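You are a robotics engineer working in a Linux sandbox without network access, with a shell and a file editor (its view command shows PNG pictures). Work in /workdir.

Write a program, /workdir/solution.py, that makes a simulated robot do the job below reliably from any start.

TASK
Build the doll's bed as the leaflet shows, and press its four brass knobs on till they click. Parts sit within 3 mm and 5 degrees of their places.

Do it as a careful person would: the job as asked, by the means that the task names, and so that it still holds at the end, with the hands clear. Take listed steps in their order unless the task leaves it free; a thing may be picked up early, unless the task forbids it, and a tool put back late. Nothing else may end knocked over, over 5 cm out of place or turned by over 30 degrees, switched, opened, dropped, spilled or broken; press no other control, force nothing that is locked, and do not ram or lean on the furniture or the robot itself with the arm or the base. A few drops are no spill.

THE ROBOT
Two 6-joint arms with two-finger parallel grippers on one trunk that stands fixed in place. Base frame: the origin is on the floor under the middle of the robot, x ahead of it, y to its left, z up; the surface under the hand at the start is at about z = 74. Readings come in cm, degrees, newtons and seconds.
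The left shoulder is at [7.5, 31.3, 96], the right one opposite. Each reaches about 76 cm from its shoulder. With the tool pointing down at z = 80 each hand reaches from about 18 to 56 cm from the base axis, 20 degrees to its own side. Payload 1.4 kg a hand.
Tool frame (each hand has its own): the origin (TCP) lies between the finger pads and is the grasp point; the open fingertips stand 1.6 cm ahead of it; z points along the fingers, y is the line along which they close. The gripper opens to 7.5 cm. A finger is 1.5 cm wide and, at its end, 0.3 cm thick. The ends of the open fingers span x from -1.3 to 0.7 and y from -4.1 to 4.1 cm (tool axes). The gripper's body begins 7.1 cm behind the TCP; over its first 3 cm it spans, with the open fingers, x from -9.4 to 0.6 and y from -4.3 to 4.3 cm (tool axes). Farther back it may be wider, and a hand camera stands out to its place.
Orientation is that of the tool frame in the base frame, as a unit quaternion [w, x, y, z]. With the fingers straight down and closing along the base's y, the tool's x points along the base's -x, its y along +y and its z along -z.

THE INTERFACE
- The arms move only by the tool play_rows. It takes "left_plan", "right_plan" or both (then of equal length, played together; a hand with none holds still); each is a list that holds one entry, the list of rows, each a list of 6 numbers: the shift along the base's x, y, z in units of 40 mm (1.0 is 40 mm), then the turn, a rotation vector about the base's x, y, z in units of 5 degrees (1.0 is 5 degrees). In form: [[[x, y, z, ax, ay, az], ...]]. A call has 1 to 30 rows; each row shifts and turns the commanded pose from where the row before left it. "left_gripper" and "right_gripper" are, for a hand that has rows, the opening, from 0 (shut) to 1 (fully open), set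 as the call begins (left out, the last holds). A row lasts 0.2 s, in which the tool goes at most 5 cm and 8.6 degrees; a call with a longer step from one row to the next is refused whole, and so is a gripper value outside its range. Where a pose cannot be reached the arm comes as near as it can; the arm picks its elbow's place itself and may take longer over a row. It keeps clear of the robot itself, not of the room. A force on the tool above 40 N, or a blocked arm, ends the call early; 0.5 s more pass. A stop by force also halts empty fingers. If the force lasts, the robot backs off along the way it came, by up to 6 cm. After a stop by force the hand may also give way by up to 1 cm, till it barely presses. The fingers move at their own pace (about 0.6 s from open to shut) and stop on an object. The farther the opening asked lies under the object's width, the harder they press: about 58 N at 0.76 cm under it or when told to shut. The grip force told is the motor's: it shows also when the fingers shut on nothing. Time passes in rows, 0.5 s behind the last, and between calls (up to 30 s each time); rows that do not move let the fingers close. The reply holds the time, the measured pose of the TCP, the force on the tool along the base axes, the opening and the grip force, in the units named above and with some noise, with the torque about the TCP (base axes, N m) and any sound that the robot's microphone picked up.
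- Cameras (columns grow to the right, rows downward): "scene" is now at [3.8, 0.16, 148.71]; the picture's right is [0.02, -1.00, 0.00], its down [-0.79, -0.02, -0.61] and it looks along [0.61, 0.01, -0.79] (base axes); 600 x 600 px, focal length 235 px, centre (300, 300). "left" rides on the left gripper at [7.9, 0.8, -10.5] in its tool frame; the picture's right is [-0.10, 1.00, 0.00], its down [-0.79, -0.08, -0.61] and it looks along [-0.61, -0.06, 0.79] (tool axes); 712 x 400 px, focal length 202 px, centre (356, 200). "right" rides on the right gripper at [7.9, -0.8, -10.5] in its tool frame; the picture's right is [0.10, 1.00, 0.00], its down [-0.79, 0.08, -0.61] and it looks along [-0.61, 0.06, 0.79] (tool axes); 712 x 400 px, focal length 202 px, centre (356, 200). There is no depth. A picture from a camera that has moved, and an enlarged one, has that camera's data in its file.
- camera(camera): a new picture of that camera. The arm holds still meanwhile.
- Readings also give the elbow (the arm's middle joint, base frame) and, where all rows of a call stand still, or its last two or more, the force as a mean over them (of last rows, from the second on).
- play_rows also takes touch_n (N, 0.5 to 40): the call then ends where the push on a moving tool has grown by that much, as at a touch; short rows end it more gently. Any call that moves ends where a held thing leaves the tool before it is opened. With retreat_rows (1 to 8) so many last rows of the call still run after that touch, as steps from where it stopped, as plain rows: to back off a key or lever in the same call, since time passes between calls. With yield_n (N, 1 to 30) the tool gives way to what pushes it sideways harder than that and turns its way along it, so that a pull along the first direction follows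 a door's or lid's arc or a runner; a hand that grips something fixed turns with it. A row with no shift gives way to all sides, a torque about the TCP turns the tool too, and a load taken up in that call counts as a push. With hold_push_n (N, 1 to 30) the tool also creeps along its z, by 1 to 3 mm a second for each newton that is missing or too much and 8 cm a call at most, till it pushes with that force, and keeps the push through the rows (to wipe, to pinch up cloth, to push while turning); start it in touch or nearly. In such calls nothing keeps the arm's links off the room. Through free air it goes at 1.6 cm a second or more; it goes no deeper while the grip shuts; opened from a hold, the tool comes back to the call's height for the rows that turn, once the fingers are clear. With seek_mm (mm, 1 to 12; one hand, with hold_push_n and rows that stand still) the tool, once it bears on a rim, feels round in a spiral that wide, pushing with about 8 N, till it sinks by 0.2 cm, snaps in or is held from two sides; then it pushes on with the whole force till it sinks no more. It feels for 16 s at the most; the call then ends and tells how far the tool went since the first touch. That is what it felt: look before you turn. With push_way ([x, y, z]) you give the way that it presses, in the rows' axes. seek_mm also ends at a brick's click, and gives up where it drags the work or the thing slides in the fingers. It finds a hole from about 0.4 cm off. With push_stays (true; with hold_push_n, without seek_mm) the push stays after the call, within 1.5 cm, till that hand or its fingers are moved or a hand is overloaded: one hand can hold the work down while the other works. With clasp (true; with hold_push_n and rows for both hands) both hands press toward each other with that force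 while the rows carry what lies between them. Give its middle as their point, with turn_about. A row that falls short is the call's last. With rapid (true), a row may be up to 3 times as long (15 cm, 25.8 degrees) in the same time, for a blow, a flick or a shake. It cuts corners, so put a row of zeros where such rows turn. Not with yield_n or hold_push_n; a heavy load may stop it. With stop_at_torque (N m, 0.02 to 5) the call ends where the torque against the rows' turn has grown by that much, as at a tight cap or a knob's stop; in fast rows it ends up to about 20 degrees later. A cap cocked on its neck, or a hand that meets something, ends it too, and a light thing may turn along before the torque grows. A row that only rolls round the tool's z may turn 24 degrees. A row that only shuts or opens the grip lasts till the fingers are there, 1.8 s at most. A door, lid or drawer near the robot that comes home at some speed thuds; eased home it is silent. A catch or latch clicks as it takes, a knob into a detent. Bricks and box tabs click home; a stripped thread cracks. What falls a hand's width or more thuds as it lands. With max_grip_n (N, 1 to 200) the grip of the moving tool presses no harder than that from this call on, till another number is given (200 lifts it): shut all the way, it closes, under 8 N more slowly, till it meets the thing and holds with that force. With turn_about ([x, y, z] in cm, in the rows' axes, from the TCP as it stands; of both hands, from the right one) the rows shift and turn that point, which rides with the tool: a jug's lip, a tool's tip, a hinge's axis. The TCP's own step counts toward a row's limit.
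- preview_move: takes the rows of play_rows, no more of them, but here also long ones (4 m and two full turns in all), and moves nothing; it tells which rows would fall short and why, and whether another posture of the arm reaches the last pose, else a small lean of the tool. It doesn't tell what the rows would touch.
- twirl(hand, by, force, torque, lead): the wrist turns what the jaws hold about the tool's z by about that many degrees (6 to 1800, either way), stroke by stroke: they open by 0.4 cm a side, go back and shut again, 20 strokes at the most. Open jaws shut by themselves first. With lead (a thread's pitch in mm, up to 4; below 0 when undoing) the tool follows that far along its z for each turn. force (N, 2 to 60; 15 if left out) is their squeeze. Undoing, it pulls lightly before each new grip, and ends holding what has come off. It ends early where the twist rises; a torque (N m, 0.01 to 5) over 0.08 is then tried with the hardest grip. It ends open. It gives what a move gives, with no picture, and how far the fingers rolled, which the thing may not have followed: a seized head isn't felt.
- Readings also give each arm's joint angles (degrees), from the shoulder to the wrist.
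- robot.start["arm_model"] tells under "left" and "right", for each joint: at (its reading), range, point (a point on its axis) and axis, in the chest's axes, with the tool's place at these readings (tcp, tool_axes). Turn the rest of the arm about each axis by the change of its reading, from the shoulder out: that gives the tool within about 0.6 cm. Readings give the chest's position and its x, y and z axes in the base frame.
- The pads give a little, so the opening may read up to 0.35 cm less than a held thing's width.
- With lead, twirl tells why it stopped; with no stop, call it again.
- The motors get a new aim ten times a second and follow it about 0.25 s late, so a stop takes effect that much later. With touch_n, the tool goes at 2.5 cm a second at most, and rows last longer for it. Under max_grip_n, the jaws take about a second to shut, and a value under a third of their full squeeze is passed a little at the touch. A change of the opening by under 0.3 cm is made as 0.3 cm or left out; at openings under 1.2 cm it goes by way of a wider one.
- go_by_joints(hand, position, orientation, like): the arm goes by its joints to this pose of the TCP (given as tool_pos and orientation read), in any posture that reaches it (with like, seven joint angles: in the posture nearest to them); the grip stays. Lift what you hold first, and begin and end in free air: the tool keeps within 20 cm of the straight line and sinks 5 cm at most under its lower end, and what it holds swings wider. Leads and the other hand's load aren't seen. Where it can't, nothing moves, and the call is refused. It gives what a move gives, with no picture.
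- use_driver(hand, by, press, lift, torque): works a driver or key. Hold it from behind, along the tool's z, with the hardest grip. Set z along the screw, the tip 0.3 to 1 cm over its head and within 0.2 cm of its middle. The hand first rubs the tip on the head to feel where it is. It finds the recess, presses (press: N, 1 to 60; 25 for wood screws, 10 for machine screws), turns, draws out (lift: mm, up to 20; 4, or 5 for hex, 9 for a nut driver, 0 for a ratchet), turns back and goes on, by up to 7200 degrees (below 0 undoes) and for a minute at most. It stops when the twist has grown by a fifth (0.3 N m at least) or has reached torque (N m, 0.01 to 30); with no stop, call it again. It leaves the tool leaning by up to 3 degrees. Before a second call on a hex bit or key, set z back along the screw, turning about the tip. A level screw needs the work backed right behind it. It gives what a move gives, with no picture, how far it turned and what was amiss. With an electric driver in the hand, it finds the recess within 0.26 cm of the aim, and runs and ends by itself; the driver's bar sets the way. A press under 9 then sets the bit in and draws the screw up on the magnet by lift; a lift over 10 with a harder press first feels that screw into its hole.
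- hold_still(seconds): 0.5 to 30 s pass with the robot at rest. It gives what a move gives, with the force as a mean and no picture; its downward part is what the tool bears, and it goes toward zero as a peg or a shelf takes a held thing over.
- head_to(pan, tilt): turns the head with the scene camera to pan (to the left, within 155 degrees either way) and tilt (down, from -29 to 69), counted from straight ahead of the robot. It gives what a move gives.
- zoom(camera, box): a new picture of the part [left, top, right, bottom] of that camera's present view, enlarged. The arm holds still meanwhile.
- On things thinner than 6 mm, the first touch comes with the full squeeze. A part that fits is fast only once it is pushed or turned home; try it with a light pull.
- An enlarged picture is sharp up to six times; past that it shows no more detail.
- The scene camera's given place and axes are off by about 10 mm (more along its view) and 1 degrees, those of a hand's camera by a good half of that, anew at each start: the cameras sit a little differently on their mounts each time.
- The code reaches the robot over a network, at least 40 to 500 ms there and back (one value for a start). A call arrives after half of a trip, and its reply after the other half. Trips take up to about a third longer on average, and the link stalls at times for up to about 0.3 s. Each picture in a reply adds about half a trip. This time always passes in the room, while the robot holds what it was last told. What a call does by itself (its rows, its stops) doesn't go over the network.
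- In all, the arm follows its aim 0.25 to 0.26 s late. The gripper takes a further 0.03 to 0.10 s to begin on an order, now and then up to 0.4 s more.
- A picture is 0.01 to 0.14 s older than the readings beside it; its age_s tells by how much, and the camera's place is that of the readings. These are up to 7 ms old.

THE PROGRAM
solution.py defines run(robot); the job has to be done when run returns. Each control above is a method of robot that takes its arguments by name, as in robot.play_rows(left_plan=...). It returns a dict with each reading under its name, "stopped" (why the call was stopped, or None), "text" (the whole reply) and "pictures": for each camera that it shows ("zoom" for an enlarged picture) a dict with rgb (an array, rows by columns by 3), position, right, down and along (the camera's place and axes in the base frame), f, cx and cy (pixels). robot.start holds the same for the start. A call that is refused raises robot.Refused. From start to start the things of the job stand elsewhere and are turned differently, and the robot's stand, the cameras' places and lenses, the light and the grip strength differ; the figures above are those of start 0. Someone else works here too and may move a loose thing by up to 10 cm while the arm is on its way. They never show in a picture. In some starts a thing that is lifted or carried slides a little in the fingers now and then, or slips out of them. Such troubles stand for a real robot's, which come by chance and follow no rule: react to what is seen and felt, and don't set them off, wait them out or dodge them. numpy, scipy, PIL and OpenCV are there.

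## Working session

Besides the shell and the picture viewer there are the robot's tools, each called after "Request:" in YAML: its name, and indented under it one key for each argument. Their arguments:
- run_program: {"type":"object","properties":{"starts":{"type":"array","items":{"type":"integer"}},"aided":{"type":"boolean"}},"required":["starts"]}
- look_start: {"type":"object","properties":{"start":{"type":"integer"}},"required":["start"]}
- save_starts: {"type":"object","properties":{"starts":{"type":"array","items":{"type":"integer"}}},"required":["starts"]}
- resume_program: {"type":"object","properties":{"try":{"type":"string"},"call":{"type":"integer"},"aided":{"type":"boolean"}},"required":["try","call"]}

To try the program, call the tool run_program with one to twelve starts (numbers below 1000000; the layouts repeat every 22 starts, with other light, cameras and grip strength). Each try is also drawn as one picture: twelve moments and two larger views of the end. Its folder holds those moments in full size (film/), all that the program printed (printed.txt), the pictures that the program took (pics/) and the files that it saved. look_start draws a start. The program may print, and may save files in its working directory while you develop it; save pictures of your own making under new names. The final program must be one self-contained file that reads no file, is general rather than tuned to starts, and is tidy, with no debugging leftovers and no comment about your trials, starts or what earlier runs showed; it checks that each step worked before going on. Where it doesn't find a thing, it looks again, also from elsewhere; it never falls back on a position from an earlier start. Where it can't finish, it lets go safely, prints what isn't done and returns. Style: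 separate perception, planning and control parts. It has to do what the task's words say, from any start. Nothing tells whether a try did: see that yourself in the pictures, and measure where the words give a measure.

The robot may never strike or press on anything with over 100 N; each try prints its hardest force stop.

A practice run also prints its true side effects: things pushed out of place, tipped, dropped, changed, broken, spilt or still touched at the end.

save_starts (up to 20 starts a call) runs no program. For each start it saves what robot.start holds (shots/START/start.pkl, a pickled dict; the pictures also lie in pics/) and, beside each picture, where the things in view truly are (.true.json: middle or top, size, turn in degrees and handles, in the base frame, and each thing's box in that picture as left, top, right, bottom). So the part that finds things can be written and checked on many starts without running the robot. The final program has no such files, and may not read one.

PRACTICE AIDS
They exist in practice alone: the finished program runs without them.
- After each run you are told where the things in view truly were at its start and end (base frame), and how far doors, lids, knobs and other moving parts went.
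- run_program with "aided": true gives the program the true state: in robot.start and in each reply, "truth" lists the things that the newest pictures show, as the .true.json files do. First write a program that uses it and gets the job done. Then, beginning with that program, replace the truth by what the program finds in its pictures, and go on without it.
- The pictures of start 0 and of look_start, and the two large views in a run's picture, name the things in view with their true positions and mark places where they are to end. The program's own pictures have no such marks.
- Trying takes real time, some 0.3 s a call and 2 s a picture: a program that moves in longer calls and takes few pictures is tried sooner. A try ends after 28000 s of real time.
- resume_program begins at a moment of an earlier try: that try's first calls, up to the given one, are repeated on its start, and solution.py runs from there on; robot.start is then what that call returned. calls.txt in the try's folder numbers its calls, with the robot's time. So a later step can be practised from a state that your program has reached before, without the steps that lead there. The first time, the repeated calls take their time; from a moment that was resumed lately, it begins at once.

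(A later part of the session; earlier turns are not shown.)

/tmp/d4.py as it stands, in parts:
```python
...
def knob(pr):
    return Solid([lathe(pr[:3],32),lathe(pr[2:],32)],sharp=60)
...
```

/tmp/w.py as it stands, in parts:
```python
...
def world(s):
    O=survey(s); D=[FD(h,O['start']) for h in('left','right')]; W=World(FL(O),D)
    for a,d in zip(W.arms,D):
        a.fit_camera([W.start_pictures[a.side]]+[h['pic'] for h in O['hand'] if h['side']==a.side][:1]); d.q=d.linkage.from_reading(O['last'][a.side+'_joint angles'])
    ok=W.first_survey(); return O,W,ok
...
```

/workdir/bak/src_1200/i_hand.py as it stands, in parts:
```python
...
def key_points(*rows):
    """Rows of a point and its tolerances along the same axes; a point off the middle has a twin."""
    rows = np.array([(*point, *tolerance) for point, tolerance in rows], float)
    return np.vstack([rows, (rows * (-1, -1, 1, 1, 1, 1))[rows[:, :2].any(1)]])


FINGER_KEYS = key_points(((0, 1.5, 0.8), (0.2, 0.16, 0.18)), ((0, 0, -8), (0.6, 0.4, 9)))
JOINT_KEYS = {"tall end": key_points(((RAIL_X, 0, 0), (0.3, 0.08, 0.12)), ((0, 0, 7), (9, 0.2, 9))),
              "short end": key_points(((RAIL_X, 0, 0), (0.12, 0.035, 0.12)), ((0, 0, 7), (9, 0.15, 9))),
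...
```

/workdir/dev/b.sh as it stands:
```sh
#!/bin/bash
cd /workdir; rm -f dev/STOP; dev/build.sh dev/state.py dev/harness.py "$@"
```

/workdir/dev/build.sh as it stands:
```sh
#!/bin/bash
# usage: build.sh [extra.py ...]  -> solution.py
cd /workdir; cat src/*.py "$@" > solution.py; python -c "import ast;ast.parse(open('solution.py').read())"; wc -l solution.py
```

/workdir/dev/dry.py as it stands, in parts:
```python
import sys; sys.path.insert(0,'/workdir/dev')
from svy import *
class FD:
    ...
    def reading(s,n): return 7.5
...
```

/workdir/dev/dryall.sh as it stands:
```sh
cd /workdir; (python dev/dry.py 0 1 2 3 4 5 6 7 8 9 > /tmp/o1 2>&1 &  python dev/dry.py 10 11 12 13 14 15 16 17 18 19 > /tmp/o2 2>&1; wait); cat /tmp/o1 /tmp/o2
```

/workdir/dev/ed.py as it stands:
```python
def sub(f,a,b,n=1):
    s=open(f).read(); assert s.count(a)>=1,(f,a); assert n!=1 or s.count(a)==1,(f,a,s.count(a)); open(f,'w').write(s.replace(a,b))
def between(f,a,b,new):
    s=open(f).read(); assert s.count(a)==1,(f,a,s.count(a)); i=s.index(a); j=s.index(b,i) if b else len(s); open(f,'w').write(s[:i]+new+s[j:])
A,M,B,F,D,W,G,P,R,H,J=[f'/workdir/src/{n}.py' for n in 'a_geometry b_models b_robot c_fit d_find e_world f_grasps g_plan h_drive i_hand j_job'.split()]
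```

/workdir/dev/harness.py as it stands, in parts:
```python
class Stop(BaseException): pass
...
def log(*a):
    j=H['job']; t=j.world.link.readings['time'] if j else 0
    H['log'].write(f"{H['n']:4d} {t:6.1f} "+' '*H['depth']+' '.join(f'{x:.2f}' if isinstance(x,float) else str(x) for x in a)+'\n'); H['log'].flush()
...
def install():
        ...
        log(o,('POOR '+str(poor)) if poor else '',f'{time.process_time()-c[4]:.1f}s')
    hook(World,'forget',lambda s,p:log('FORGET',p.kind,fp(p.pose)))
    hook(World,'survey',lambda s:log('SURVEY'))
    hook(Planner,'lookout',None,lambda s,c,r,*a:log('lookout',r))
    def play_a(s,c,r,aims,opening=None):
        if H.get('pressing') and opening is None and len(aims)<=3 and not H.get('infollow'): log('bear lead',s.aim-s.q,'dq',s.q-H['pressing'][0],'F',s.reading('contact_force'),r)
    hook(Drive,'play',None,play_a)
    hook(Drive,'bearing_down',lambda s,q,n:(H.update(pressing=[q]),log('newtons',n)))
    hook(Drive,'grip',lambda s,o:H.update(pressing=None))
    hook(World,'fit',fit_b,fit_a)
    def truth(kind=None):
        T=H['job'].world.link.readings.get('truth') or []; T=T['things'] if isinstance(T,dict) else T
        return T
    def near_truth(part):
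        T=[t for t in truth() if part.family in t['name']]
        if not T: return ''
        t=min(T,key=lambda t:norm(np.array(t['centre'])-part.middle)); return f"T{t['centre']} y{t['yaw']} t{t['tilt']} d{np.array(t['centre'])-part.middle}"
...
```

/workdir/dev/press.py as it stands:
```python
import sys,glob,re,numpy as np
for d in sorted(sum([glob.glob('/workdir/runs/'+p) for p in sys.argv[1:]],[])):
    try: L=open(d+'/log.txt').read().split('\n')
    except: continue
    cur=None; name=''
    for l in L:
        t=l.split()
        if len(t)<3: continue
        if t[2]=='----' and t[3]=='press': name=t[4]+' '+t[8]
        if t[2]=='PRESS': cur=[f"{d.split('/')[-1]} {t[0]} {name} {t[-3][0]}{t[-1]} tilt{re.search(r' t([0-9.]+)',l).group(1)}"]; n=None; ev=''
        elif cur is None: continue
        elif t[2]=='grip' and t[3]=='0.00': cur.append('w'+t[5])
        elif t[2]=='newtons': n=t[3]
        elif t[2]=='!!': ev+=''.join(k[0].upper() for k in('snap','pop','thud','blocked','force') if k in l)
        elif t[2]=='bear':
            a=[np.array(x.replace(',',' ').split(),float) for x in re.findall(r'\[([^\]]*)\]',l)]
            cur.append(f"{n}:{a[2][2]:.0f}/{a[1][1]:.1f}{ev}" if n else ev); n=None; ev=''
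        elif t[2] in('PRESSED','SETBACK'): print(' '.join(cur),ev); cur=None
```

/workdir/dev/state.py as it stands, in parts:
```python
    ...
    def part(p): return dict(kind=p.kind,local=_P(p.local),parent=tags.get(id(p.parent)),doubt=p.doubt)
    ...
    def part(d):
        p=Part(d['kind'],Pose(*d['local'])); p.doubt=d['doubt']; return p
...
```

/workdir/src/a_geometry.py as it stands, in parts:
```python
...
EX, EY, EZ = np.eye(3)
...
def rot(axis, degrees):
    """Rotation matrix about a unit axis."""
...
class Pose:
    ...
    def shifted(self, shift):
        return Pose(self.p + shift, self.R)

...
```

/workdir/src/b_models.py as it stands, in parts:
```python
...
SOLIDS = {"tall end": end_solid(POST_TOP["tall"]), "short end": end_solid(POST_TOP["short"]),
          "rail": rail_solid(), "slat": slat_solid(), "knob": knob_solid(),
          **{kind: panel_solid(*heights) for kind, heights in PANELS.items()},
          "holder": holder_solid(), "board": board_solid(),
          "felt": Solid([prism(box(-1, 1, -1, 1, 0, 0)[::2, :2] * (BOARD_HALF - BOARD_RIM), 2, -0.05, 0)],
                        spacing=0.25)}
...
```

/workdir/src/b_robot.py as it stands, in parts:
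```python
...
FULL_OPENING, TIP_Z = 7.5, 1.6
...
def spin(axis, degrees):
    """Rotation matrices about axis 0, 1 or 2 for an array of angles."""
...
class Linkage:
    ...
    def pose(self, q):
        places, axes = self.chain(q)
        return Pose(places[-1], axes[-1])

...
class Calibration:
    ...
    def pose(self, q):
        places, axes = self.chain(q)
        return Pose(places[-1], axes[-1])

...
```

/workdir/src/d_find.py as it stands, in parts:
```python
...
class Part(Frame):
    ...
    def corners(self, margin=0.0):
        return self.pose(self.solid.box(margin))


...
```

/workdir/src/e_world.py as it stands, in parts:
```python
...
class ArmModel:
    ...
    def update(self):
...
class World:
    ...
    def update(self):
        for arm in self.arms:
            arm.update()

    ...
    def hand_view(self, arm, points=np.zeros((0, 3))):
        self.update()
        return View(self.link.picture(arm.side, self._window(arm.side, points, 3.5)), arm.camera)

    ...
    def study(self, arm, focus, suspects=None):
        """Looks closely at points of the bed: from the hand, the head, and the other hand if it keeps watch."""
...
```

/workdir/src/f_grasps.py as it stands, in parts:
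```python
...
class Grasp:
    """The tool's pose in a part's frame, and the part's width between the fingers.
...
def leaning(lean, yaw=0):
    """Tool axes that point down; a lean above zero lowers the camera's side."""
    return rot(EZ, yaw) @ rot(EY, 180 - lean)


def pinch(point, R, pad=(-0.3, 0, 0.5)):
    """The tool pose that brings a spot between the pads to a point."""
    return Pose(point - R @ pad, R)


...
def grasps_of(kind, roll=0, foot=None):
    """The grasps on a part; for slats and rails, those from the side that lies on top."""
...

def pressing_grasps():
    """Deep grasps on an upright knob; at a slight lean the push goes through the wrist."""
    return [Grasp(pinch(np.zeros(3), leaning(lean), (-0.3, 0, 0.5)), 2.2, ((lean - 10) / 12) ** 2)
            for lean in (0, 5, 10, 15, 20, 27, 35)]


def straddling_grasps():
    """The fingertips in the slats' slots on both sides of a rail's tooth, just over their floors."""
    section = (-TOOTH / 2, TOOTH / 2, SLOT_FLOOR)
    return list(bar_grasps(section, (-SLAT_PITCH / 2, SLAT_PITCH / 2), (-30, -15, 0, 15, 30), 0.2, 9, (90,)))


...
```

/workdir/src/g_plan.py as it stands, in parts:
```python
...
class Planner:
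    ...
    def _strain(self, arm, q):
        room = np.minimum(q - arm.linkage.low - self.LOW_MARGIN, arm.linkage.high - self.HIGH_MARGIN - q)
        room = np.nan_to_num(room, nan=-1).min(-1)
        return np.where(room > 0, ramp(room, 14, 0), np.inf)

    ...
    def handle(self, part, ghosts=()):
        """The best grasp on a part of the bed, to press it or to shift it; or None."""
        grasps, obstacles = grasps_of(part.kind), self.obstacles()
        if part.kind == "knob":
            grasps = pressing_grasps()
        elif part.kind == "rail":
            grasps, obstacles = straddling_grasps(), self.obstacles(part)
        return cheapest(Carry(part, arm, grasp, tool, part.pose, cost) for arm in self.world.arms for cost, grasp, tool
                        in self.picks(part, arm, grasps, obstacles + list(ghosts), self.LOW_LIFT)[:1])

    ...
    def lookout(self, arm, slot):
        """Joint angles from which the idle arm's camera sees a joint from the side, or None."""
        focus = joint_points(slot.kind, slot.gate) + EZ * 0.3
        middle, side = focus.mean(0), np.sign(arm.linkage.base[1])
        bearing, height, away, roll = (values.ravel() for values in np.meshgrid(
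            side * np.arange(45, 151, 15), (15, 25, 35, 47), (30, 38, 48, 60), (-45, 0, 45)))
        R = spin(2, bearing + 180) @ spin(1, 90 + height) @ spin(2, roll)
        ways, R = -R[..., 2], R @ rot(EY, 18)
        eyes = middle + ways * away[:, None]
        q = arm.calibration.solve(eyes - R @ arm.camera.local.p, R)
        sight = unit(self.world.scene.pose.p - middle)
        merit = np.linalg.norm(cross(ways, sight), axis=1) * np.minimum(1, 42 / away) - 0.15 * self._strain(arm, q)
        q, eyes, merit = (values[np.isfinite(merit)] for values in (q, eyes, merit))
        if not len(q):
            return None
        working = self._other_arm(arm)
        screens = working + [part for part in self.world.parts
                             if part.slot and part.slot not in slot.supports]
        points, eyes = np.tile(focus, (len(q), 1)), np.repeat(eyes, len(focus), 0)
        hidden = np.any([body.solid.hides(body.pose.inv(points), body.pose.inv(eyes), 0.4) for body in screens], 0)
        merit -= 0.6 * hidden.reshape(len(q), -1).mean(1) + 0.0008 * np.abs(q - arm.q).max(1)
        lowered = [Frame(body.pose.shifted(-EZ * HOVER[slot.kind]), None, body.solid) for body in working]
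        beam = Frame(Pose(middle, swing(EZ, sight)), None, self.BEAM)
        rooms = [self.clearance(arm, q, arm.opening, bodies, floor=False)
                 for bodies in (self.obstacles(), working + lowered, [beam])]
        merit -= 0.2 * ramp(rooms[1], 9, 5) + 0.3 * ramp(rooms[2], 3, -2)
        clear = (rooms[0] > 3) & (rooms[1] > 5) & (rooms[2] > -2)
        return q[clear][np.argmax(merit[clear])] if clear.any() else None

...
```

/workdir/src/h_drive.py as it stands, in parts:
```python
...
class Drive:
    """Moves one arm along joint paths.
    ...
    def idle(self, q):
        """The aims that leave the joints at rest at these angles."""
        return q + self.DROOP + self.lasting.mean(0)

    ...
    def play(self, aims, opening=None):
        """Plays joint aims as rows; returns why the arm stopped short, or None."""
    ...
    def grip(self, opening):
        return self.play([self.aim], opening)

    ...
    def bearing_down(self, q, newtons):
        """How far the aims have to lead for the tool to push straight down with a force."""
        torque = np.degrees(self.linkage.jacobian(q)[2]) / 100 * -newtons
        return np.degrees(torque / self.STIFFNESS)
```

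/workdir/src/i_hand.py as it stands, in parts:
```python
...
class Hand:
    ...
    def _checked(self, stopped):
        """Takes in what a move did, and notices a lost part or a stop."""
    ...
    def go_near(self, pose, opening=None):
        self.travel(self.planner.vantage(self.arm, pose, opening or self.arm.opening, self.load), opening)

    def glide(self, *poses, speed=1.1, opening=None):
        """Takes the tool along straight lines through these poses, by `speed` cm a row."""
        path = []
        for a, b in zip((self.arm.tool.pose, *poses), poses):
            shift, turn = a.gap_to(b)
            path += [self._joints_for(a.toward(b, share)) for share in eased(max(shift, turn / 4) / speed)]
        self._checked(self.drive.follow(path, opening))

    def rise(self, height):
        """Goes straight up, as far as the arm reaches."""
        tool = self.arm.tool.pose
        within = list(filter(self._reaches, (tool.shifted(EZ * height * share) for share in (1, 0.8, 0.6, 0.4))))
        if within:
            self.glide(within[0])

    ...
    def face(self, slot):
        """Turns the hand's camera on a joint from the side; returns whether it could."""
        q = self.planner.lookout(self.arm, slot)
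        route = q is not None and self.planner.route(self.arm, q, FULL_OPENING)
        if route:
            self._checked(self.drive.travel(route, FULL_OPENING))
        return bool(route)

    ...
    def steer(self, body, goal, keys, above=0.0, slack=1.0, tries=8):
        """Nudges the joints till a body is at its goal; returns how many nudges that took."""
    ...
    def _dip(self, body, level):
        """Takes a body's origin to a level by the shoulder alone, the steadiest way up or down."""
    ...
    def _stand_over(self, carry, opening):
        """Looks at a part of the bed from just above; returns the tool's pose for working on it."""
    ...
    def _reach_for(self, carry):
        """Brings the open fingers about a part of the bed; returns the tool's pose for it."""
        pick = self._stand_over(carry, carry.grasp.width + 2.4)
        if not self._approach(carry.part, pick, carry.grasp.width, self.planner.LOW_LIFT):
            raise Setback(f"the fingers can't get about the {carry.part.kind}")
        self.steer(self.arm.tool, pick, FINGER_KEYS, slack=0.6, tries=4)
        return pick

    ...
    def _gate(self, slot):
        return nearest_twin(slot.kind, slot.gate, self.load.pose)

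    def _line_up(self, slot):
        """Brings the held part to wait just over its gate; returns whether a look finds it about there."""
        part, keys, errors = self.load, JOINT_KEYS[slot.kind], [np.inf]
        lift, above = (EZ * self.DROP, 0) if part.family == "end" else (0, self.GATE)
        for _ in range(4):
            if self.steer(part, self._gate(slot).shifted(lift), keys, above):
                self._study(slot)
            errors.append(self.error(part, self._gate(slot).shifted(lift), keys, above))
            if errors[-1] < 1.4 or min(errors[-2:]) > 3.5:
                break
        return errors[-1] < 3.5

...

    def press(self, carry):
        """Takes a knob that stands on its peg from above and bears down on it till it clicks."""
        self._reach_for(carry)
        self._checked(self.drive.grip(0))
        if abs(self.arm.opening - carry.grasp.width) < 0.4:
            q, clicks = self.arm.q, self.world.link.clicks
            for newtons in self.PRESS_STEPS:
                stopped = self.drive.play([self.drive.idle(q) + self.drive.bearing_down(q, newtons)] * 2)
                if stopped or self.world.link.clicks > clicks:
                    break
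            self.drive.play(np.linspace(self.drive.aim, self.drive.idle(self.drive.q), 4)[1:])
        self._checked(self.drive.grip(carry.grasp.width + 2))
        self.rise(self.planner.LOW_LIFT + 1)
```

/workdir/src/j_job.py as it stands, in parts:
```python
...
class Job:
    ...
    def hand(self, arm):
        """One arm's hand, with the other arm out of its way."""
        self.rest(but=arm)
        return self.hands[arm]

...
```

```bash
cd /workdir
cat > /tmp/e.py <<'EOF'
import sys; sys.path.insert(0,'/workdir/dev')
from ed import *
between(R.replace('h_drive','f_grasps'),'def pressing_grasps','def straddling','''def pressing_grasps():
    """The shut fingertips on top of an upright knob; at a slight lean the push goes through the wrist."""
    return [Grasp(pinch(EZ * SOLIDS["knob"].high[2], leaning(lean), (min(lean / 40, 0.5), 0, TIP_Z)), 0,
                  ((lean - 10) / 12) ** 2) for lean in (0, 5, 10, 15, 20, 27, 35)]


''')
sub(P,'''        grasps, obstacles = grasps_of(part.kind), self.obstacles()
        if part.kind == "knob":
            grasps = pressing_grasps()
        elif part.kind == "rail":
            grasps, obstacles = straddling_grasps(), self.obstacles(part)
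''','''        special = {"knob": pressing_grasps, "rail": straddling_grasps}.get(part.kind)
        grasps, obstacles = (special(), self.obstacles(part)) if special else (grasps_of(part.kind), self.obstacles())
''')
between(H,'    def press(self, carry):',None,'''    def press(self, carry):
        """Sets the shut fingertips on a knob that stands on its peg, and bears down till it clicks."""
        tool, pick = self.arm.tool, self._stand_over(carry, 0)
        self.glide(pick.shifted(EZ * 1.8), pick.shifted(EZ * 0.8))
        self.steer(tool, pick, TIP_KEYS, above=0.5, tries=6)
        self.world.study(self.arm, carry.part.corners())
        pick = carry.pick.shifted(carry.part.pose.p - carry.release.p)
        self.steer(tool, pick, TIP_KEYS, above=0.5, tries=6)
        self._dip(tool, pick.p[2] - 0.05)
        self.drive.bear_down(self.PRESS_STEPS)
        self.rise(self.planner.LOW_LIFT)
''')
sub(G,'''JOINT_KEYS = {"tall end"''','''TIP_KEYS = key_points(((0, 0, TIP_Z), (0.12, 0.1, 0.2)), ((0, 0, -8), (0.6, 0.4, 9)))
JOINT_KEYS = {"tall end"''')
sub(R,'''        return np.degrees(torque / self.STIFFNESS)
''','''        return np.degrees(torque / self.STIFFNESS)

    def bear_down(self, forces):
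        """Pushes straight down by steps till a click is heard, and eases off again."""
        q, clicks = self.q, self.link.clicks
        for newtons in forces:
            if self.play([self.idle(q) + self.bearing_down(q, newtons)] * 2) or self.link.clicks > clicks:
                break
        self.play(np.linspace(self.aim, self.idle(q), 4)[1:])
        if np.abs(self.q - q).max() > 2.5:  # the robot dropped the aim by itself, under the load
            self.aim, self.adrift = self.q, True
''')
# line-up goes on as long as it gains
sub(H,'''        for _ in range(4):
            if self.steer(part, self._gate(slot).shifted(lift), keys, above):''','''        for _ in range(6):
            if self.steer(part, self._gate(slot).shifted(lift), keys, above):''')
sub(H,"if errors[-1] < 1.4 or min(errors[-2:]) > 3.5:","if errors[-1] < 1.4 + 0.1 * len(errors[2:]) or errors[-1] > max(3.5, 0.8 * errors[-2]) and errors[-2] > 3.5:")
EOF
python /tmp/e.py; grep -n "def _line_up" -A14 src/i_hand.py; cat src/e_world.py
```

```text
286:    def _line_up(self, slot):
287-        """Brings the held part to wait just over its gate; returns whether a look finds it about there."""
288-        part, keys, errors = self.load, JOINT_KEYS[slot.kind], [np.inf]
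289-        lift, above = (EZ * self.DROP, 0) if part.family == "end" else (0, self.GATE)
290-        for _ in range(6):
291-            if self.steer(part, self._gate(slot).shifted(lift), keys, above):
292-                self._study(slot)
293-            errors.append(self.error(part, self._gate(slot).shifted(lift), keys, above))
294-            if errors[-1] < 1.4 + 0.1 * len(errors[2:]) or errors[-1] > max(3.5, 0.8 * errors[-2]) and errors[-2] > 3.5:
295-                break
296-        return errors[-1] < 3.5
297-
298-    def _enter(self, slot):
299-        """Lowers the held part a little way through its gate; returns whether it went in."""
300-        part = self.load


# ======================================================================================
# Perception: the model of the world, kept up to date by looks
# ======================================================================================

class ArmModel:
    """Where one arm, its fingers and its camera truly stand."""

    def __init__(self, drive, picture):
        self.drive, self.side, self.linkage = drive, drive.side, drive.linkage
        self.calibration = Calibration(self.linkage)
        self.tool = Frame(self.linkage.pose(drive.q))
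        self.camera = Frame(self.tool.pose.inv @ camera_pose(picture), self.tool)
        self.fingers = {s: Frame(Pose(), self.tool, solid) for s, solid in FINGER_SOLIDS.items()}
        self.links = {k: Frame(Pose(), None, solid) for k, solid in LINK_SCREENS.items()}
        self.bodies = [*self.fingers.values(), *self.links.values(),
                       *(Frame(Pose(), self.fingers[s], solid) for s, solid in FINGER_FEET.items()),
                       Frame(Pose(), self.tool, PALM), Frame(Pose(), self.tool, CAMERA_MOUNT)]
        self.update()

    def update(self):
        self.q, self.opening = self.drive.q, self.drive.reading("width")
        places, axes = self.calibration.chain(self.q)
        self.tool.local = Pose(places[-1], axes[-1])
        for k, link in self.links.items():
            link.local = Pose(places[k], axes[k])
        for side, finger in self.fingers.items():
            finger.local = Pose((0, side * self.opening / 2, 0))

    def fit_camera(self, pictures):
        """Finds how the camera sits on the hand from the open fingers in its pictures."""
        views = [View(picture, self.camera) for picture in pictures]
        fit = Fit(views, self.fingers.values(), {self.camera: freedom(0.6, 0.4)}, spacing=5)
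        fit.search()
        fit.refine((5, 3, 2))


class World:
    """The board, the parts, the arms and the cameras. Places count from the board as first seen."""

    BOARD_LEVEL = 74.9
    WORK_AREA = box(-25, 23, -56, 62, -1, 5)
    BED_ROOM = box(-10, 10, -16, 16, 0, 14)
    POOR = 0.35

    def __init__(self, link, drives):
        self.link = link
        self.start_pictures = link.readings["pictures"]
        self.arms = [ArmModel(drive, self.start_pictures[drive.side]) for drive in drives]
        self.scene = Frame(camera_pose(self.start_pictures["scene"]))
        cameras = {"scene": self.scene, **{arm.side: arm.camera for arm in self.arms}}
        self.wide = {name: View(self.start_pictures[name], camera) for name, camera in cameras.items()}
        self.board = Frame(Pose(), None, SOLIDS["board"])
        self.bed = Frame(Pose())
        self.parts, self.holder, self.felt = [], None, {}

    def update(self):
        for arm in self.arms:
            arm.update()

    @property
    def things(self):
        return self.parts + [self.holder] * (self.holder is not None)

    @property
    def screens(self):
        return [body for arm in self.arms for body in arm.bodies]

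    def loose(self, kind=None):
        return [part for part in self.parts if part.slot is None and kind in (None, part.kind)]

    def missing(self, kind):
        return COUNTS[kind] - sum(part.kind == kind for part in self.parts)

    def held(self, body):
        return any(body.rides_on(arm.tool) for arm in self.arms)

    def forget(self, part):
        self.parts.remove(part)
        if part.slot:
            part.slot.part = None

    # ---- pictures ---------------------------------------------------------------------

    def _window(self, name, points, most):
        """The part of a camera's picture that holds these points; None where it is most of it."""
        wide = self.wide[name]
        points = points[wide.shows(points, -60)]
        if not len(points):
            return None
        pixels = np.clip(wide.project(points)[0], 0, wide.size)
        half = max(np.max(np.ptp(pixels, axis=0) / wide.size), 1 / most) * wide.size / 2
        middle = np.clip((pixels.min(0) + pixels.max(0)) / 2, half, wide.size - half)
        return np.r_[middle - half, middle + half] if half[0] < 0.4 * wide.size[0] else None

    def scene_view(self, points):
        return View(self.link.picture("scene", self._window("scene", points, 6)), self.scene)

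    def hand_view(self, arm, points=np.zeros((0, 3))):
        self.update()
        return View(self.link.picture(arm.side, self._window(arm.side, points, 3.5)), arm.camera)

    def overview(self, wide):
        """The whole work area, put together from enlargements of the scene camera."""
        strips = [self.board.pose(box(-25, 23, y, y + 43, -1, 5)) for y in (-57, -19, 19)]
        return mosaic([wide] + [self.link.picture("scene", self._window("scene", strip, 6)) for strip in strips],
                      self.scene)

    # ---- finding ----------------------------------------------------------------------

    def first_survey(self):
        """Finds the board, fits the scene camera to it, and finds the parts."""
        wide = self.link.picture("scene")
        green = green_view(wide, self.scene)
        self.board.local = guess_board(green, self.BOARD_LEVEL)
        free = {self.board: on_table(1.5, 1.5), self.scene: freedom((0, 0, 1.2), 1.0)}
        fit = Fit([green], [Frame(Pose(), self.board, SOLIDS["felt"])], free)
        fit.search()
        fit.refine((4, 3))
        view = self.overview(wide)
        if Fit([view], [self.board], free).refine((8, 5, 3)).quality() < 0.5:
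            return False
        self.find_missing(view)
        for end in self.loose("tall end"):
            end.local = nearest_twin(end.kind, end.pose, self.board.pose)
        free = {thing: thing.doubt for thing in self.things}
        Fit([view], self.things + [self.board], {**free, self.scene: freedom(0.3, 0.2)}, self.screens).refine()
        return True

    def survey(self):
        """Checks everything in an overview, and looks for the parts that aren't where they were."""
        view = self.overview(self.link.picture("scene"))
        self._follow_board(view)
        for end in [part for part in self.parts if part.slot and part.family == "end"]:
            self._follow_end(end, view)
        for part in self._strays(self.fit([view], {self.bed: on_table(0.1, 0.3)}), 10):
            self.forget(part)
        self.find_missing(view, every_way=True)

    def _follow_board(self, view):
        """If the board has slid, so has what lies on it."""
        self.update()
        before = self.board.pose
        fit = Fit([view], [self.board], {self.board: on_table(0.5, 0.7)}, self.things + self.screens)
        fit.search()
        if fit.refine().quality() < 0.5 or max(before.gap_to(self.board.pose)) < 0.2:
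            fit.undo()
        for frame in self.things + [self.bed]:
            if frame.parent is None and floor_at(self.board, *frame.pose.p[:2]) == self.BOARD_LEVEL:
                frame.local = self.board.pose @ before.inv @ frame.local

    def _follow_end(self, end, view):
        """Looks for an end of the bed ever farther from where it stood; if it is gone, forgets it."""
        bodies, screens = [part for part in self.parts if part.rides_on(end)], self.things + self.screens
        as_known = Fit([view], bodies, {end: end.doubt}, screens).refine()
        as_known.undo()
        if as_known.seen(end) < 40 or as_known.quality(end) > 0.7:
            return
        for shift, turn in ((0.4, 1.5), (1.5, 5), (4, 12)):
            fit = Fit([view], bodies, {end: on_table(shift, turn)}, screens)
            fit.search()
            if fit.refine().quality(end) > 0.7:
                return
            fit.undo()
        if as_known.quality(end) < 0.3:
            self.forget(end)

    def _strays(self, fit, points):
        """The loose parts that should show in a fit's views but don't."""
        return [part for part in self.loose()
                if part.parent is None and fit.seen(part) >= points and fit.quality(part) < self.POOR]

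    def _finder(self, view):
        if view.camera not in self.felt:
            self.felt[view.camera] = felt_colour(view, self.board)
        return Finder(view, self.board, self.things + self.screens, self.felt[view.camera])

    def find_missing(self, view, every_way=False):
        """Looks through one view for the parts whose places aren't known."""
        self.update()
        finder = self._finder(view)
        if not any(map(self.missing, COUNTS)) and self.holder:
            return
        low, high = self.WORK_AREA[0], self.WORK_AREA[-1]
        places = self.board.pose(np.mgrid[low[0]:high[0]:0.55, low[1]:high[1]:0.55, 0:1].reshape(3, -1).T)
        places = places[view.shows(places, -20)][:, :2]
        for usual in (True, False) if every_way else (True,):
            for kind in filter(self.missing, COUNTS):
                rolls = ROLLS[family(kind)][:1] if usual else ROLLS[family(kind)][1:2]
                if usual or kind != "knob":
                    self.parts += finder.find(kind, self.missing(kind), places, rolls)
        panels = [part.pose for part in self.loose() if part.family == "panel" and part.pose.tilt < 20]
        if self.holder is None and len(panels) == 2:
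            middle = (panels[0].p + panels[1].p) / 2
            self.holder = Part("holder", flat_pose(*middle[:2], self.board.pose.p[2], panels[0].yaw))

    # ---- tracking ---------------------------------------------------------------------

    def fit(self, views, suspects=None):
        """Fits the model to new views, and teaches the arms' calibrations by it.

        `suspects` are frames that may be off by more than usual. The bed keeps its shape
        unless it is one of them.
        """
        self.update()
        suspects = suspects or {}
        for part in self.parts:
            if part.slot and part.family != "end" and not self.held(part):
                part.place(nearest_twin(part.kind, part.slot.pose, part.pose), part.parent)
        arms = [arm for arm in self.arms if any(view.camera is arm.camera for view in views)]
        things = [thing for thing in self.things if thing in suspects or not self.held(thing) and any(
            view.shows(thing.pose(thing.solid.balls[:, :3])).any() for view in views)]
        free = {thing: thing.doubt for thing in things if thing.slot is None or self.bed in suspects}
        free.update({self.bed: on_table(0.1, 0.3), self.scene: freedom(0.06, 0.04), **suspects})
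        free.update({arm.tool: arm.calibration.doubt(arm.q) for arm in arms})
        scene, fit = self.scene.local, Fit(views, things + [self.board], free, self.things + self.screens)
        for arm in arms:
            fit.search_for(arm.tool, [body for body in fit.bodies if not self.held(body)],
                           [view for view in views if view.camera is arm.camera])
        for frame in suspects:
            fit.search_for(frame, [thing for thing in things if thing.rides_on(frame)])
        if fit.refine((7, 4, 3)).quality() < self.POOR:
            fit.undo()
        else:
            for arm in arms:
                slot = fit.slots[arm.tool]
                arm.calibration.learn(arm.q, arm.tool.pose, fit.covariance[slot, slot])
        self.scene.local = scene
        self.update()
        return fit

    def look(self, arm, suspects=None):
        """Fits the model to a hand's picture, and has a survey settle what doesn't fit."""
        view = self.hand_view(arm)
        if self._strays(self.fit([view], suspects), 30):
            self.survey()
        return view

    def study(self, arm, focus, suspects=None):
        """Looks closely at points of the bed: from the hand, the head, and the other hand if it keeps watch."""
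        views = [self.hand_view(arm), self.scene_view(np.vstack([focus, self.bed.pose(self.BED_ROOM)]))]
        for other in self.arms:
            about = (focus[:, None] + box(-1, 1, -1, 1, -1, 1) * (2 if other is arm else 5)).reshape(-1, 3)
            if (self._window(arm.side, about, 3.5) is not None if other is arm
                    else self.wide[other.side].shows(focus, 20).all()):
                views.append(self.hand_view(other, about))
        return self.fit(views, {self.bed: on_table(0.2, 0.6), **(suspects or {})})

    def inspect(self, part, arm):
        """Looks from a hand how a loose part lies; returns whether it is still there."""
        about = part.corners(2.5)
        self.parts.remove(part)
        views = [self.hand_view(arm)]
        self.fit(views)
        views += [self.hand_view(arm, about)] if part.kind == "knob" else []
        finder = self._finder(views[-1])
        as_known, afresh = finder.weigh(part.kind, part.pose), finder.identify(part.kind, part.pose)
        merit, pose = afresh if afresh[0] > as_known[0] + 0.04 * (part.kind != "knob") else as_known
        if merit < 0.5:
            self.find_missing(views[0])
            return False
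        part.local, tilting = pose, on_edge(part.kind, pose, self.board)
        views += [self.scene_view(about)] if tilting else []
        Fit(views, [part], {part: looseness(part.kind, pose, tilting)}, self.things + self.screens, 5).refine((7, 4, 3))
        part.set_loose(part.pose)
        self.parts.append(part)
        return True

    def check_grip(self, part, arm):
        """Looks how a bar lies in the fingers, if need be all along its length; returns how far off it is."""
        view, planned = self.hand_view(arm), part.local
        best = (self.fit([view], {part: part.doubt}).quality(part) + 0.1, part.local)
        for along in np.arange(-0.9, 0.91, 0.12) * part.solid.high[0] if best[0] < 0.76 else ():
            part.local = planned @ Pose(EX * along)
            fit = Fit([view], [part], {part: part.doubt * 2}, self.things + self.screens)
            fit.search(tries=900)
            best = max(best, (fit.refine().quality(), part.local), key=first)
        part.local = best[1]
        return planned.gap_to(part.local)[0]

    def confirm(self, part, slot, arm):
        """Looks whether a part that was let go sits in its slot; if so, it joins the bed."""
        on_end = part.family in ("panel", "knob")
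        part.place(part.pose, slot.supports[0].part if on_end else self.bed)
        part.slot = slot.part = None
        tilt = 6 if part.kind == "knob" else np.degrees(0.7 / part.solid.radius)
        leeway = on_table(0.3, 2) if part.family == "end" else freedom((0.15, 0.15, 0.5), (tilt, tilt, tilt / 3))
        dragged = {support.part: on_table(0.15, 1) for support in slot.supports if part.kind == "rail"}
        fit = self.study(arm, part.corners(), {part: leeway, **dragged})
        quality, stances = fit.quality(part), slot.stances(part.pose)
        if len(stances) > 1 or not slot.holds(part.pose) and part.family != "end":
            rivals = []
            for pose in [part.pose] + stances:
                part.place(pose, part.parent)
                rival = Fit(fit.views, [part], {part: leeway * 0.15}, self.things + self.screens).refine((4, 3))
                rivals.append((rival.quality() + 0.08 * (pose in stances), part.local))
            quality, part.local = max(rivals, key=first)
        if quality < 0.45 or not slot.holds(part.pose):
            part.set_loose(part.pose)
            return False
        part.place(nearest_twin(part.kind, part.pose, slot.pose), part.parent)
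        part.slot, slot.part = slot, part
        part.doubt = on_table(0.1, 0.35) if part.family == "end" else freedom(0.06, np.degrees(0.05 / part.solid.radius))
        return True
```

```bash
cd /workdir; cat > /tmp/e.py <<'EOF'
import sys; sys.path.insert(0,'/workdir/dev')
from ed import *
sub(H,"if errors[-1] < 1.4 + 0.1 * len(errors[2:]) or errors[-1] > max(3.5, 0.8 * errors[-2]) and errors[-2] > 3.5:","if errors[-1] < 1.4 + 0.15 * count or errors[-1] > 0.8 * errors[-2] > 2.8:")
sub(H,'''        for _ in range(6):
            if self.steer(part''','''        for count in range(6):
            if self.steer(part''')
sub(P,'''        bearing, height, away, roll = (values.ravel() for values in np.meshgrid(
            side * np.arange(45, 151, 15), (15, 25, 35, 47), (30, 38, 48, 60), (-45, 0, 45)))''','''        bearing, height, away, roll, askance = (values.ravel() for values in np.meshgrid(
            side * np.arange(45, 151, 15), (15, 25, 35, 47), (30, 38, 48, 60), (-45, 0, 45), (-32, 0, 32)))''')
sub(P,"ways, R = -R[..., 2], R @ rot(EY, 18)","ways, R = -R[..., 2], R @ spin(0, askance) @ rot(EY, 18)")
sub(P,'''np.minimum(1, 42 / away) - 0.15 * self._strain(arm, q)
''','''np.minimum(1, 42 / away) - 0.15 * self._strain(arm, q)
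        merit -= 0.05 * (askance != 0)
''')
EOF
python /tmp/e.py; grep -n "def spin" -A12 src/b_robot.py; dev/b.sh; bash dev/dryall.sh | grep '!'
```

```text
66:def spin(axis, degrees):
67-    """Rotation matrices about axis 0, 1 or 2 for an array of angles."""
68-    c, s = np.cos(np.radians(degrees)), np.sin(np.radians(degrees))
69-    a, b = (axis + 1) % 3, (axis + 2) % 3
70-    R = np.zeros(np.shape(degrees) + (3, 3))
71-    R[..., axis, axis], R[..., a, a], R[..., b, b], R[..., a, b], R[..., b, a] = 1, c, c, -s, s
72-    return R
73-
74-
75-class Linkage:
76-    """Kinematics of one arm. Joint angles count from the upright pose, alike for both arms."""
77-
78-    AXES = (2, 1, 1, 1, 0, 2)
3165 solution.py
```

```bash
cd /workdir; echo '{"setbacks":3,"limit":2300,"stage":12,"resume":["022_start18",806]}' > dev/cfg.json; sed -i "s/    hook(Drive,'grip',lambda s,o:H.update(pressing=None))/    hook(Drive,'bear_down',None,lambda s,*a:H.update(pressing=None))/" dev/harness.py; dev/b.sh; python dev/mock.py 3 2>&1 | tail -3
```

```text
3165 solution.py
                                                         ~~~~~~~~~~~~~~~~~~^^
AssertionError: unreachable aim
 calls 806 pics 0 real 0 cpu 2
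```

Request:
resume_program:
  try: "022_start18"
  call: 806
  aided: true

```text
start 18: the program ran to its end; ended at 1357 s after 27 calls; force stops 0; side effects: none; picture: runs/023_start18/film.png
truly, at the start (base frame, cm): short bed end middle [57.0, -2.9, 81.5], turned -107.0 degrees; side rail middle [52.5, 25.5, 76.4], turned 0.0 degrees; side rail middle [52.5, 30.2, 76.4], turned 0.0 degrees; bed slat middle [39.9, 45.0, 75.6], turned 80.0 degrees; bed slat middle [44.7, 41.0, 75.6], turned -90.0 degrees; bed slat middle [54.0, 44.5, 75.6], turned -114.0 degrees; bed slat middle [46.4, 15.4, 75.6], turned -98.0 degrees; bed slat middle [63.6, 45.9, 75.6], turned -63.0 degrees; tall heart panel middle [53.5, -31.0, 81.0], turned -90.0 degrees; short heart panel middle [53.5, -26.0, 78.5], turned -90.0 degrees; bed knob middle [43.1, -41.1, 75.1], turned 113.0 degrees; bed knob middle [42.2, -12.4, 76.0], turned -107.0 degrees; bed knob middle [41.9, -21.5, 76.0], turned 9.0 degrees; bed knob middle [54.4, -17.7, 76.0], turned -144.0 degrees; panel holder middle [53.5, -28.5, 76.3], turned -90.0 degrees
truly, at the end (base frame, cm): short bed end middle [46.8, -8.8, 81.5], turned -77.0 degrees; side rail middle [37.7, 2.9, 80.5], turned -75.0 degrees; side rail middle [49.0, 5.5, 80.9], turned 105.0 degrees; bed slat middle [40.9, 13.5, 81.7], turned 12.0 degrees; bed slat middle [45.8, -5.1, 82.0], turned -168.0 degrees; bed slat middle [44.6, -0.4, 81.9], turned -168.0 degrees; bed slat middle [42.1, 8.8, 81.8], turned 12.0 degrees; bed slat middle [43.4, 4.2, 81.9], turned 12.0 degrees; tall heart panel middle [39.5, 17.3, 87.5], turned -77.0 degrees; short heart panel middle [46.8, -8.8, 85.5], turned -77.0 degrees; bed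 knob middle [47.4, 19.0, 92.9], turned -140.0 degrees; bed knob middle [38.2, -33.2, 76.0], turned 49.0 degrees; bed knob middle [41.9, -21.4, 76.0], turned 98.0 degrees; bed knob middle [38.7, -26.2, 76.0], turned 6.0 degrees; tall bed end middle [39.7, 17.2, 83.1], turned -77.0 degrees; green felt board middle [54.0, 5.0, 74.4], turned -90.0 degrees
stopped calls 833 pics 12 real 3963 cpu 6
```

```bash
cd /workdir; cat runs/023_start18/log.txt | sed 's/  */ /g; s/| T(.*//' | cut -c1-220
```

```text
 806 1311.0 cwd /workdir/runs/023_start18 (0.0, 18)
 806 1311.0 ---- press far knob of the tall end
 807 1320.6 mv r 22 d [-52.39 -90.11 43.41 52.92 -13.19 -8.77] e [-0.09 -0.37 0.13 -0.19 -0.3 -0.22]
 807 1320.6 PRESS (55.96,17.10,93.29 y0.7 t0.7) left lean 27
 808 1324.4 mv l 12 d [-42.67 25.85 -36.09 -10.13 -57.23 -84.49] e [ 0.06 0.06 -0.09 -0.33 0.33 0.36]
 812 1324.4 FIT#0 v4 q0.89 | bed 0.01,0.2 | tool 0.34,0.5 | tool 0.50,1.1 
 813 1329.9 mv l 3 d [ 0.16 -0.44 5.9 -4.7 -0.34 -0.29] e [-0.09 -0.14 0.19 -0.31 -0.27 -0.38]
 813 1329.9 steer [1.7 0.2 1.4 0.5 0.2 0. ]
 814 1331.6 mv l 1 d [0. 0.44 0. 0. 0. 0.29] e [-0.15 -0.16 0.01 -0.01 -0.11 -0.02]
 814 1331.6 steered 1 [0.7 0.9 0.4 0.3 0.4 0. ]
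 818 1331.6 FIT#1 v4 q0.90 | bed 0.06,0.0 | tool 0.14,0.2 | tool 0.11,0.1 
 818 1331.6 steer [1.1 0.5 1.2 0.4 0.3 0. ]
 819 1336.7 mv l 1 d [0. 0.32 0. 0. 0. 0.57] e [-0.01 -0.31 -0. -0.02 0.03 -0.25]
 820 1338.3 mv l 1 d [0. 0.31 0. 0. 0. 0.46] e [-0.05 0.02 -0.1 -0.09 -0.01 -0.09]
 820 1338.3 steered 2 [ 0.8 0.6 -0. 0.3 0.3 -0. ]
 821 1340.0 mv l 2 d [0. 0.7 0. 0. 0. 0. ] e [ 0.07 -0.63 -0.01 -0.01 0.01 0. ]
 822 1341.8 mv l 2 d [0. 0.87 0. 0. 0. 0. ] e [-0.03 -0.85 -0. -0.02 0.05 -0.01]
 823 1343.7 mv l 2 d [0. 1.09 0. 0. 0. 0. ] e [-0.02 -0.92 -0.18 -0.04 0.04 -0.02]
 824 1345.4 mv l 2 d [0. 1.28 0. 0. 0. 0. ] e [-0.04 -0.22 -0.4 -0.92 -0.11 -0.04]
 824 1345.4 dip -0.09
 824 1345.4 newtons 12
 825 1347.0 bear lead [-0.09 2.77 2.49 5.36 0.49 -0.22] dq [ 0.04 1.22 0.06 -0.13 0.29 0.04] F [0.8, -0.6, 6.3] None
 825 1347.0 newtons 18
 826 1348.4 bear lead [-0.02 4.73 3.81 7.87 0.74 -0.26] dq [-0.03 1.4 0.15 -0.01 0.43 -0.01] F [0.9, -0.2, 11.7] None
 826 1348.4 newtons 24
 827 1349.7 !! play_rows None heard: snap
 827 1349.7 bear lead [-0.13 0.72 0.69 2.49 0.76 -0.42] dq [0.08 7.54 4.67 7.99 0.79 0.06] F [-0.3, -0.1, 1.7] None
 828 1351.9 bear lead [-0.04 -2.21 -0.94 -1.62 -0.2 -0.08] dq [-0.01 1.95 0.68 1.59 0.22 0.1 ] F [2.2, 0.3, -3.5] None
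 829 1353.9 mv l 3 d [ 0.01 -0.43 -9.74 5.95 -0.2 -0.09] e [ 0.01 -0.25 0.3 -0.81 -0.09 0.02]
 829 1353.9 PRESSED 1
 833 1353.9 FIT#2 v4 q0.36 | bed 0.15,0.4 | tool 0.15,0.1 | tool 0.04,0.2 
 833 1353.9 END stopped
```

View /workdir/runs/023_start18/film.png

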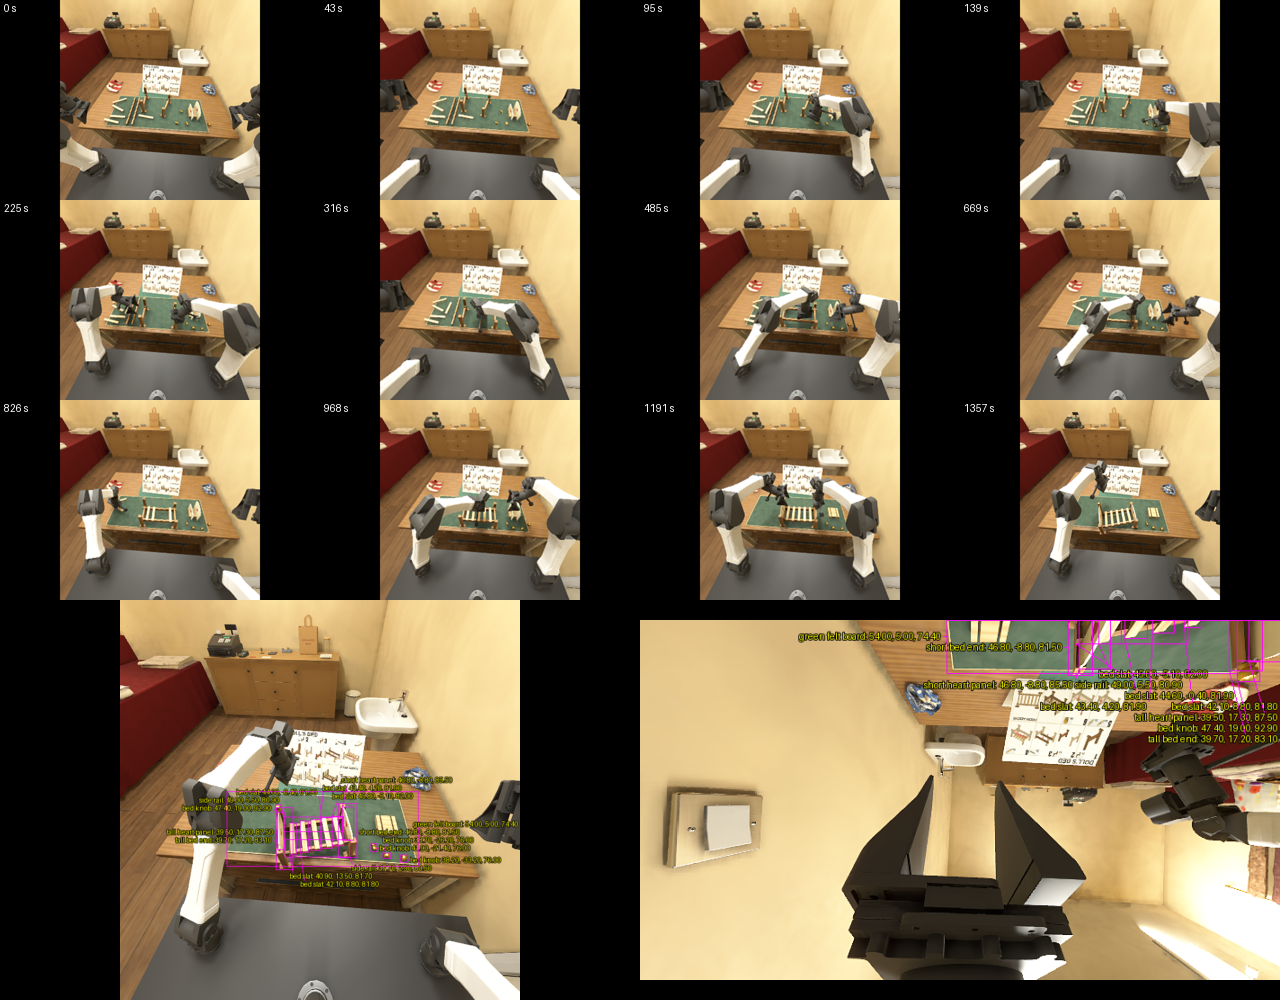

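```bash
cd /workdir
cat > /tmp/e.py <<'EOF'
import sys; sys.path.insert(0,'/workdir/dev')
from ed import *
between(G,'def pressing_grasps','def straddling','''def pressing_grasps():
    """Deep grasps on an upright knob; at a slight lean the push goes through the wrist."""
    return [Grasp(pinch(np.zeros(3), leaning(lean), (-0.3, 0, 0.5)), 2.2, ((lean - 10) / 12) ** 2)
            for lean in (0, 5, 10, 15, 20, 27, 35)]


''')
sub(P,'''        special = {"knob": pressing_grasps, "rail": straddling_grasps}.get(part.kind)
        grasps, obstacles = (special(), self.obstacles(part)) if special else (grasps_of(part.kind), self.obstacles())
''','''        grasps, obstacles = grasps_of(part.kind), self.obstacles()
        if part.kind == "knob":
            grasps = pressing_grasps()
        elif part.kind == "rail":
            grasps, obstacles = straddling_grasps(), self.obstacles(part)
''')
sub(G,'''TIP_KEYS = key_points(((0, 0, TIP_Z), (0.12, 0.1, 0.2)), ((0, 0, -8), (0.6, 0.4, 9)))
''','')
between(H,'    def press(self, carry):',None,'''    def press(self, carry):
        """Takes a knob that stands on its peg from above and bears down on it till it clicks."""
        self._reach_for(carry)
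        self._checked(self.drive.grip(0))
        if abs(self.arm.opening - carry.grasp.width) < 0.4:
            self.drive.bear_down(self.PRESS_STEPS)
        self._checked(self.drive.grip(carry.grasp.width + 2))
        self.rise(self.planner.LOW_LIFT + 1)
''')
between(R,'    def bear_down(self',None,'''    def bear_down(self, forces):
        """Pushes straight down with one force after another till a click is heard, and eases off again."""
        q, clicks, borne = self.q, self.link.clicks, 0
        for newtons in forces:
            if self.play([self.idle(q) + self.bearing_down(q, newtons)] * 2):
                break
            before, borne = borne, self.reading("contact_force")[2] - 0.75 * newtons
            if borne < min(before, 0) - 12:  # under the load the robot has dropped the aim
                self.aim, self.adrift = self.q, True
            if self.adrift or self.link.clicks > clicks:
                break
        self.play(np.linspace(self.aim, self.idle(self.q), 4)[1:])
''')
EOF
python /tmp/e.py
cat > /tmp/x_p.py <<'EOF'

def bear_down(self,forces):
    job=H['job']; W=job.world; arm=[a for a in W.arms if a.drive is self][0]; other=[a for a in W.arms if a is not arm][0]; slot=job.planner.slots[11]; knob=slot.part
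    q=self.q; clicks=self.link.clicks
    def look(tag):
        W.update(); about=knob.corners(2.0)
        v=W.hand_view(other,about); log('LOOK',tag,'pic',H['pics']-1,H['near_truth'](knob),H['near_truth'](slot.supports[0].part),'w',self.reading('width'),self.reading('grip_force'),'T',self.reading('wrist_torque'))
    look(0)
    for n in json.load(open('/workdir/dev/cfg.json'))['forces']:
        st=self.play([self.idle(q)+self.bearing_down(q,n)]*2); look(n)
        if st or self.link.clicks>clicks: break
    self.play(np.linspace(self.aim,self.idle(self.q),4)[1:]); look('end')
Drive.bear_down=bear_down
def jpress(self,slot):
    carry=self.planner.handle(slot.part); hand=self.hand(carry.arm); hand.go_near(carry.pick.shifted(EZ*2.8),4.6)
    for o in self.hands.values():
        if o is not hand: log('face',o.face(slot)); self.world.look(o.arm)
    hand.press(carry); raise Stop()
Job.press=jpress
EOF
echo '{"setbacks":3,"limit":2300,"stage":12,"resume":["022_start18",806],"forces":[6,12,18,24,28,28,8,24,28,8,28,32]}' > dev/cfg.json; dev/b.sh /tmp/x_p.py
```

```text
3186 solution.py
```

Request:
resume_program:
  try: "022_start18"
  call: 806
  aided: true

```text
start 18: the program ran to its end; ended at 1358 s after 24 calls; force stops 0; side effects: none; picture: runs/024_start18/film.png
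truly, at the start (base frame, cm): short bed end middle [57.0, -2.9, 81.5], turned -107.0 degrees; side rail middle [52.5, 25.5, 76.4], turned 0.0 degrees; side rail middle [52.5, 30.2, 76.4], turned 0.0 degrees; bed slat middle [39.9, 45.0, 75.6], turned 80.0 degrees; bed slat middle [44.7, 41.0, 75.6], turned -90.0 degrees; bed slat middle [54.0, 44.5, 75.6], turned -114.0 degrees; bed slat middle [46.4, 15.4, 75.6], turned -98.0 degrees; bed slat middle [63.6, 45.9, 75.6], turned -63.0 degrees; tall heart panel middle [53.5, -31.0, 81.0], turned -90.0 degrees; short heart panel middle [53.5, -26.0, 78.5], turned -90.0 degrees; bed knob middle [43.1, -41.1, 75.1], turned 113.0 degrees; bed knob middle [42.2, -12.4, 76.0], turned -107.0 degrees; bed knob middle [41.9, -21.5, 76.0], turned 9.0 degrees; bed knob middle [54.4, -17.7, 76.0], turned -144.0 degrees; panel holder middle [53.5, -28.5, 76.3], turned -90.0 degrees
truly, at the end (base frame, cm): short bed end middle [46.8, -10.3, 81.5], turned -89.0 degrees; side rail middle [40.8, 3.0, 80.9], turned -89.0 degrees; side rail middle [52.4, 3.3, 80.9], turned 91.0 degrees; bed slat middle [46.5, 12.8, 82.0], turned 1.0 degrees; bed slat middle [46.7, -6.4, 82.0], turned -179.0 degrees; bed slat middle [46.6, -1.7, 82.0], turned -179.0 degrees; bed slat middle [46.5, 8.0, 82.0], turned 1.0 degrees; bed slat middle [46.6, 3.1, 82.0], turned 1.0 degrees; tall heart panel middle [46.4, 16.6, 87.9], turned -89.0 degrees; short heart panel middle [46.8, -10.3, 85.4], turned -89.0 degrees; bed knob middle [54.8, 16.8, 92.8], turned -147.0 degrees; bed knob middle [38.2, -33.2, 76.0], turned 49.0 degrees; bed knob middle [41.9, -21.4, 76.0], turned 98.0 degrees; bed knob middle [38.7, -26.2, 76.0], turned 6.0 degrees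; tall bed end middle [46.3, 16.6, 83.5], turned -89.0 degrees; green felt board middle [54.0, 5.0, 74.4], turned -90.0 degrees
stopped calls 830 pics 10 real 158 cpu 3
```

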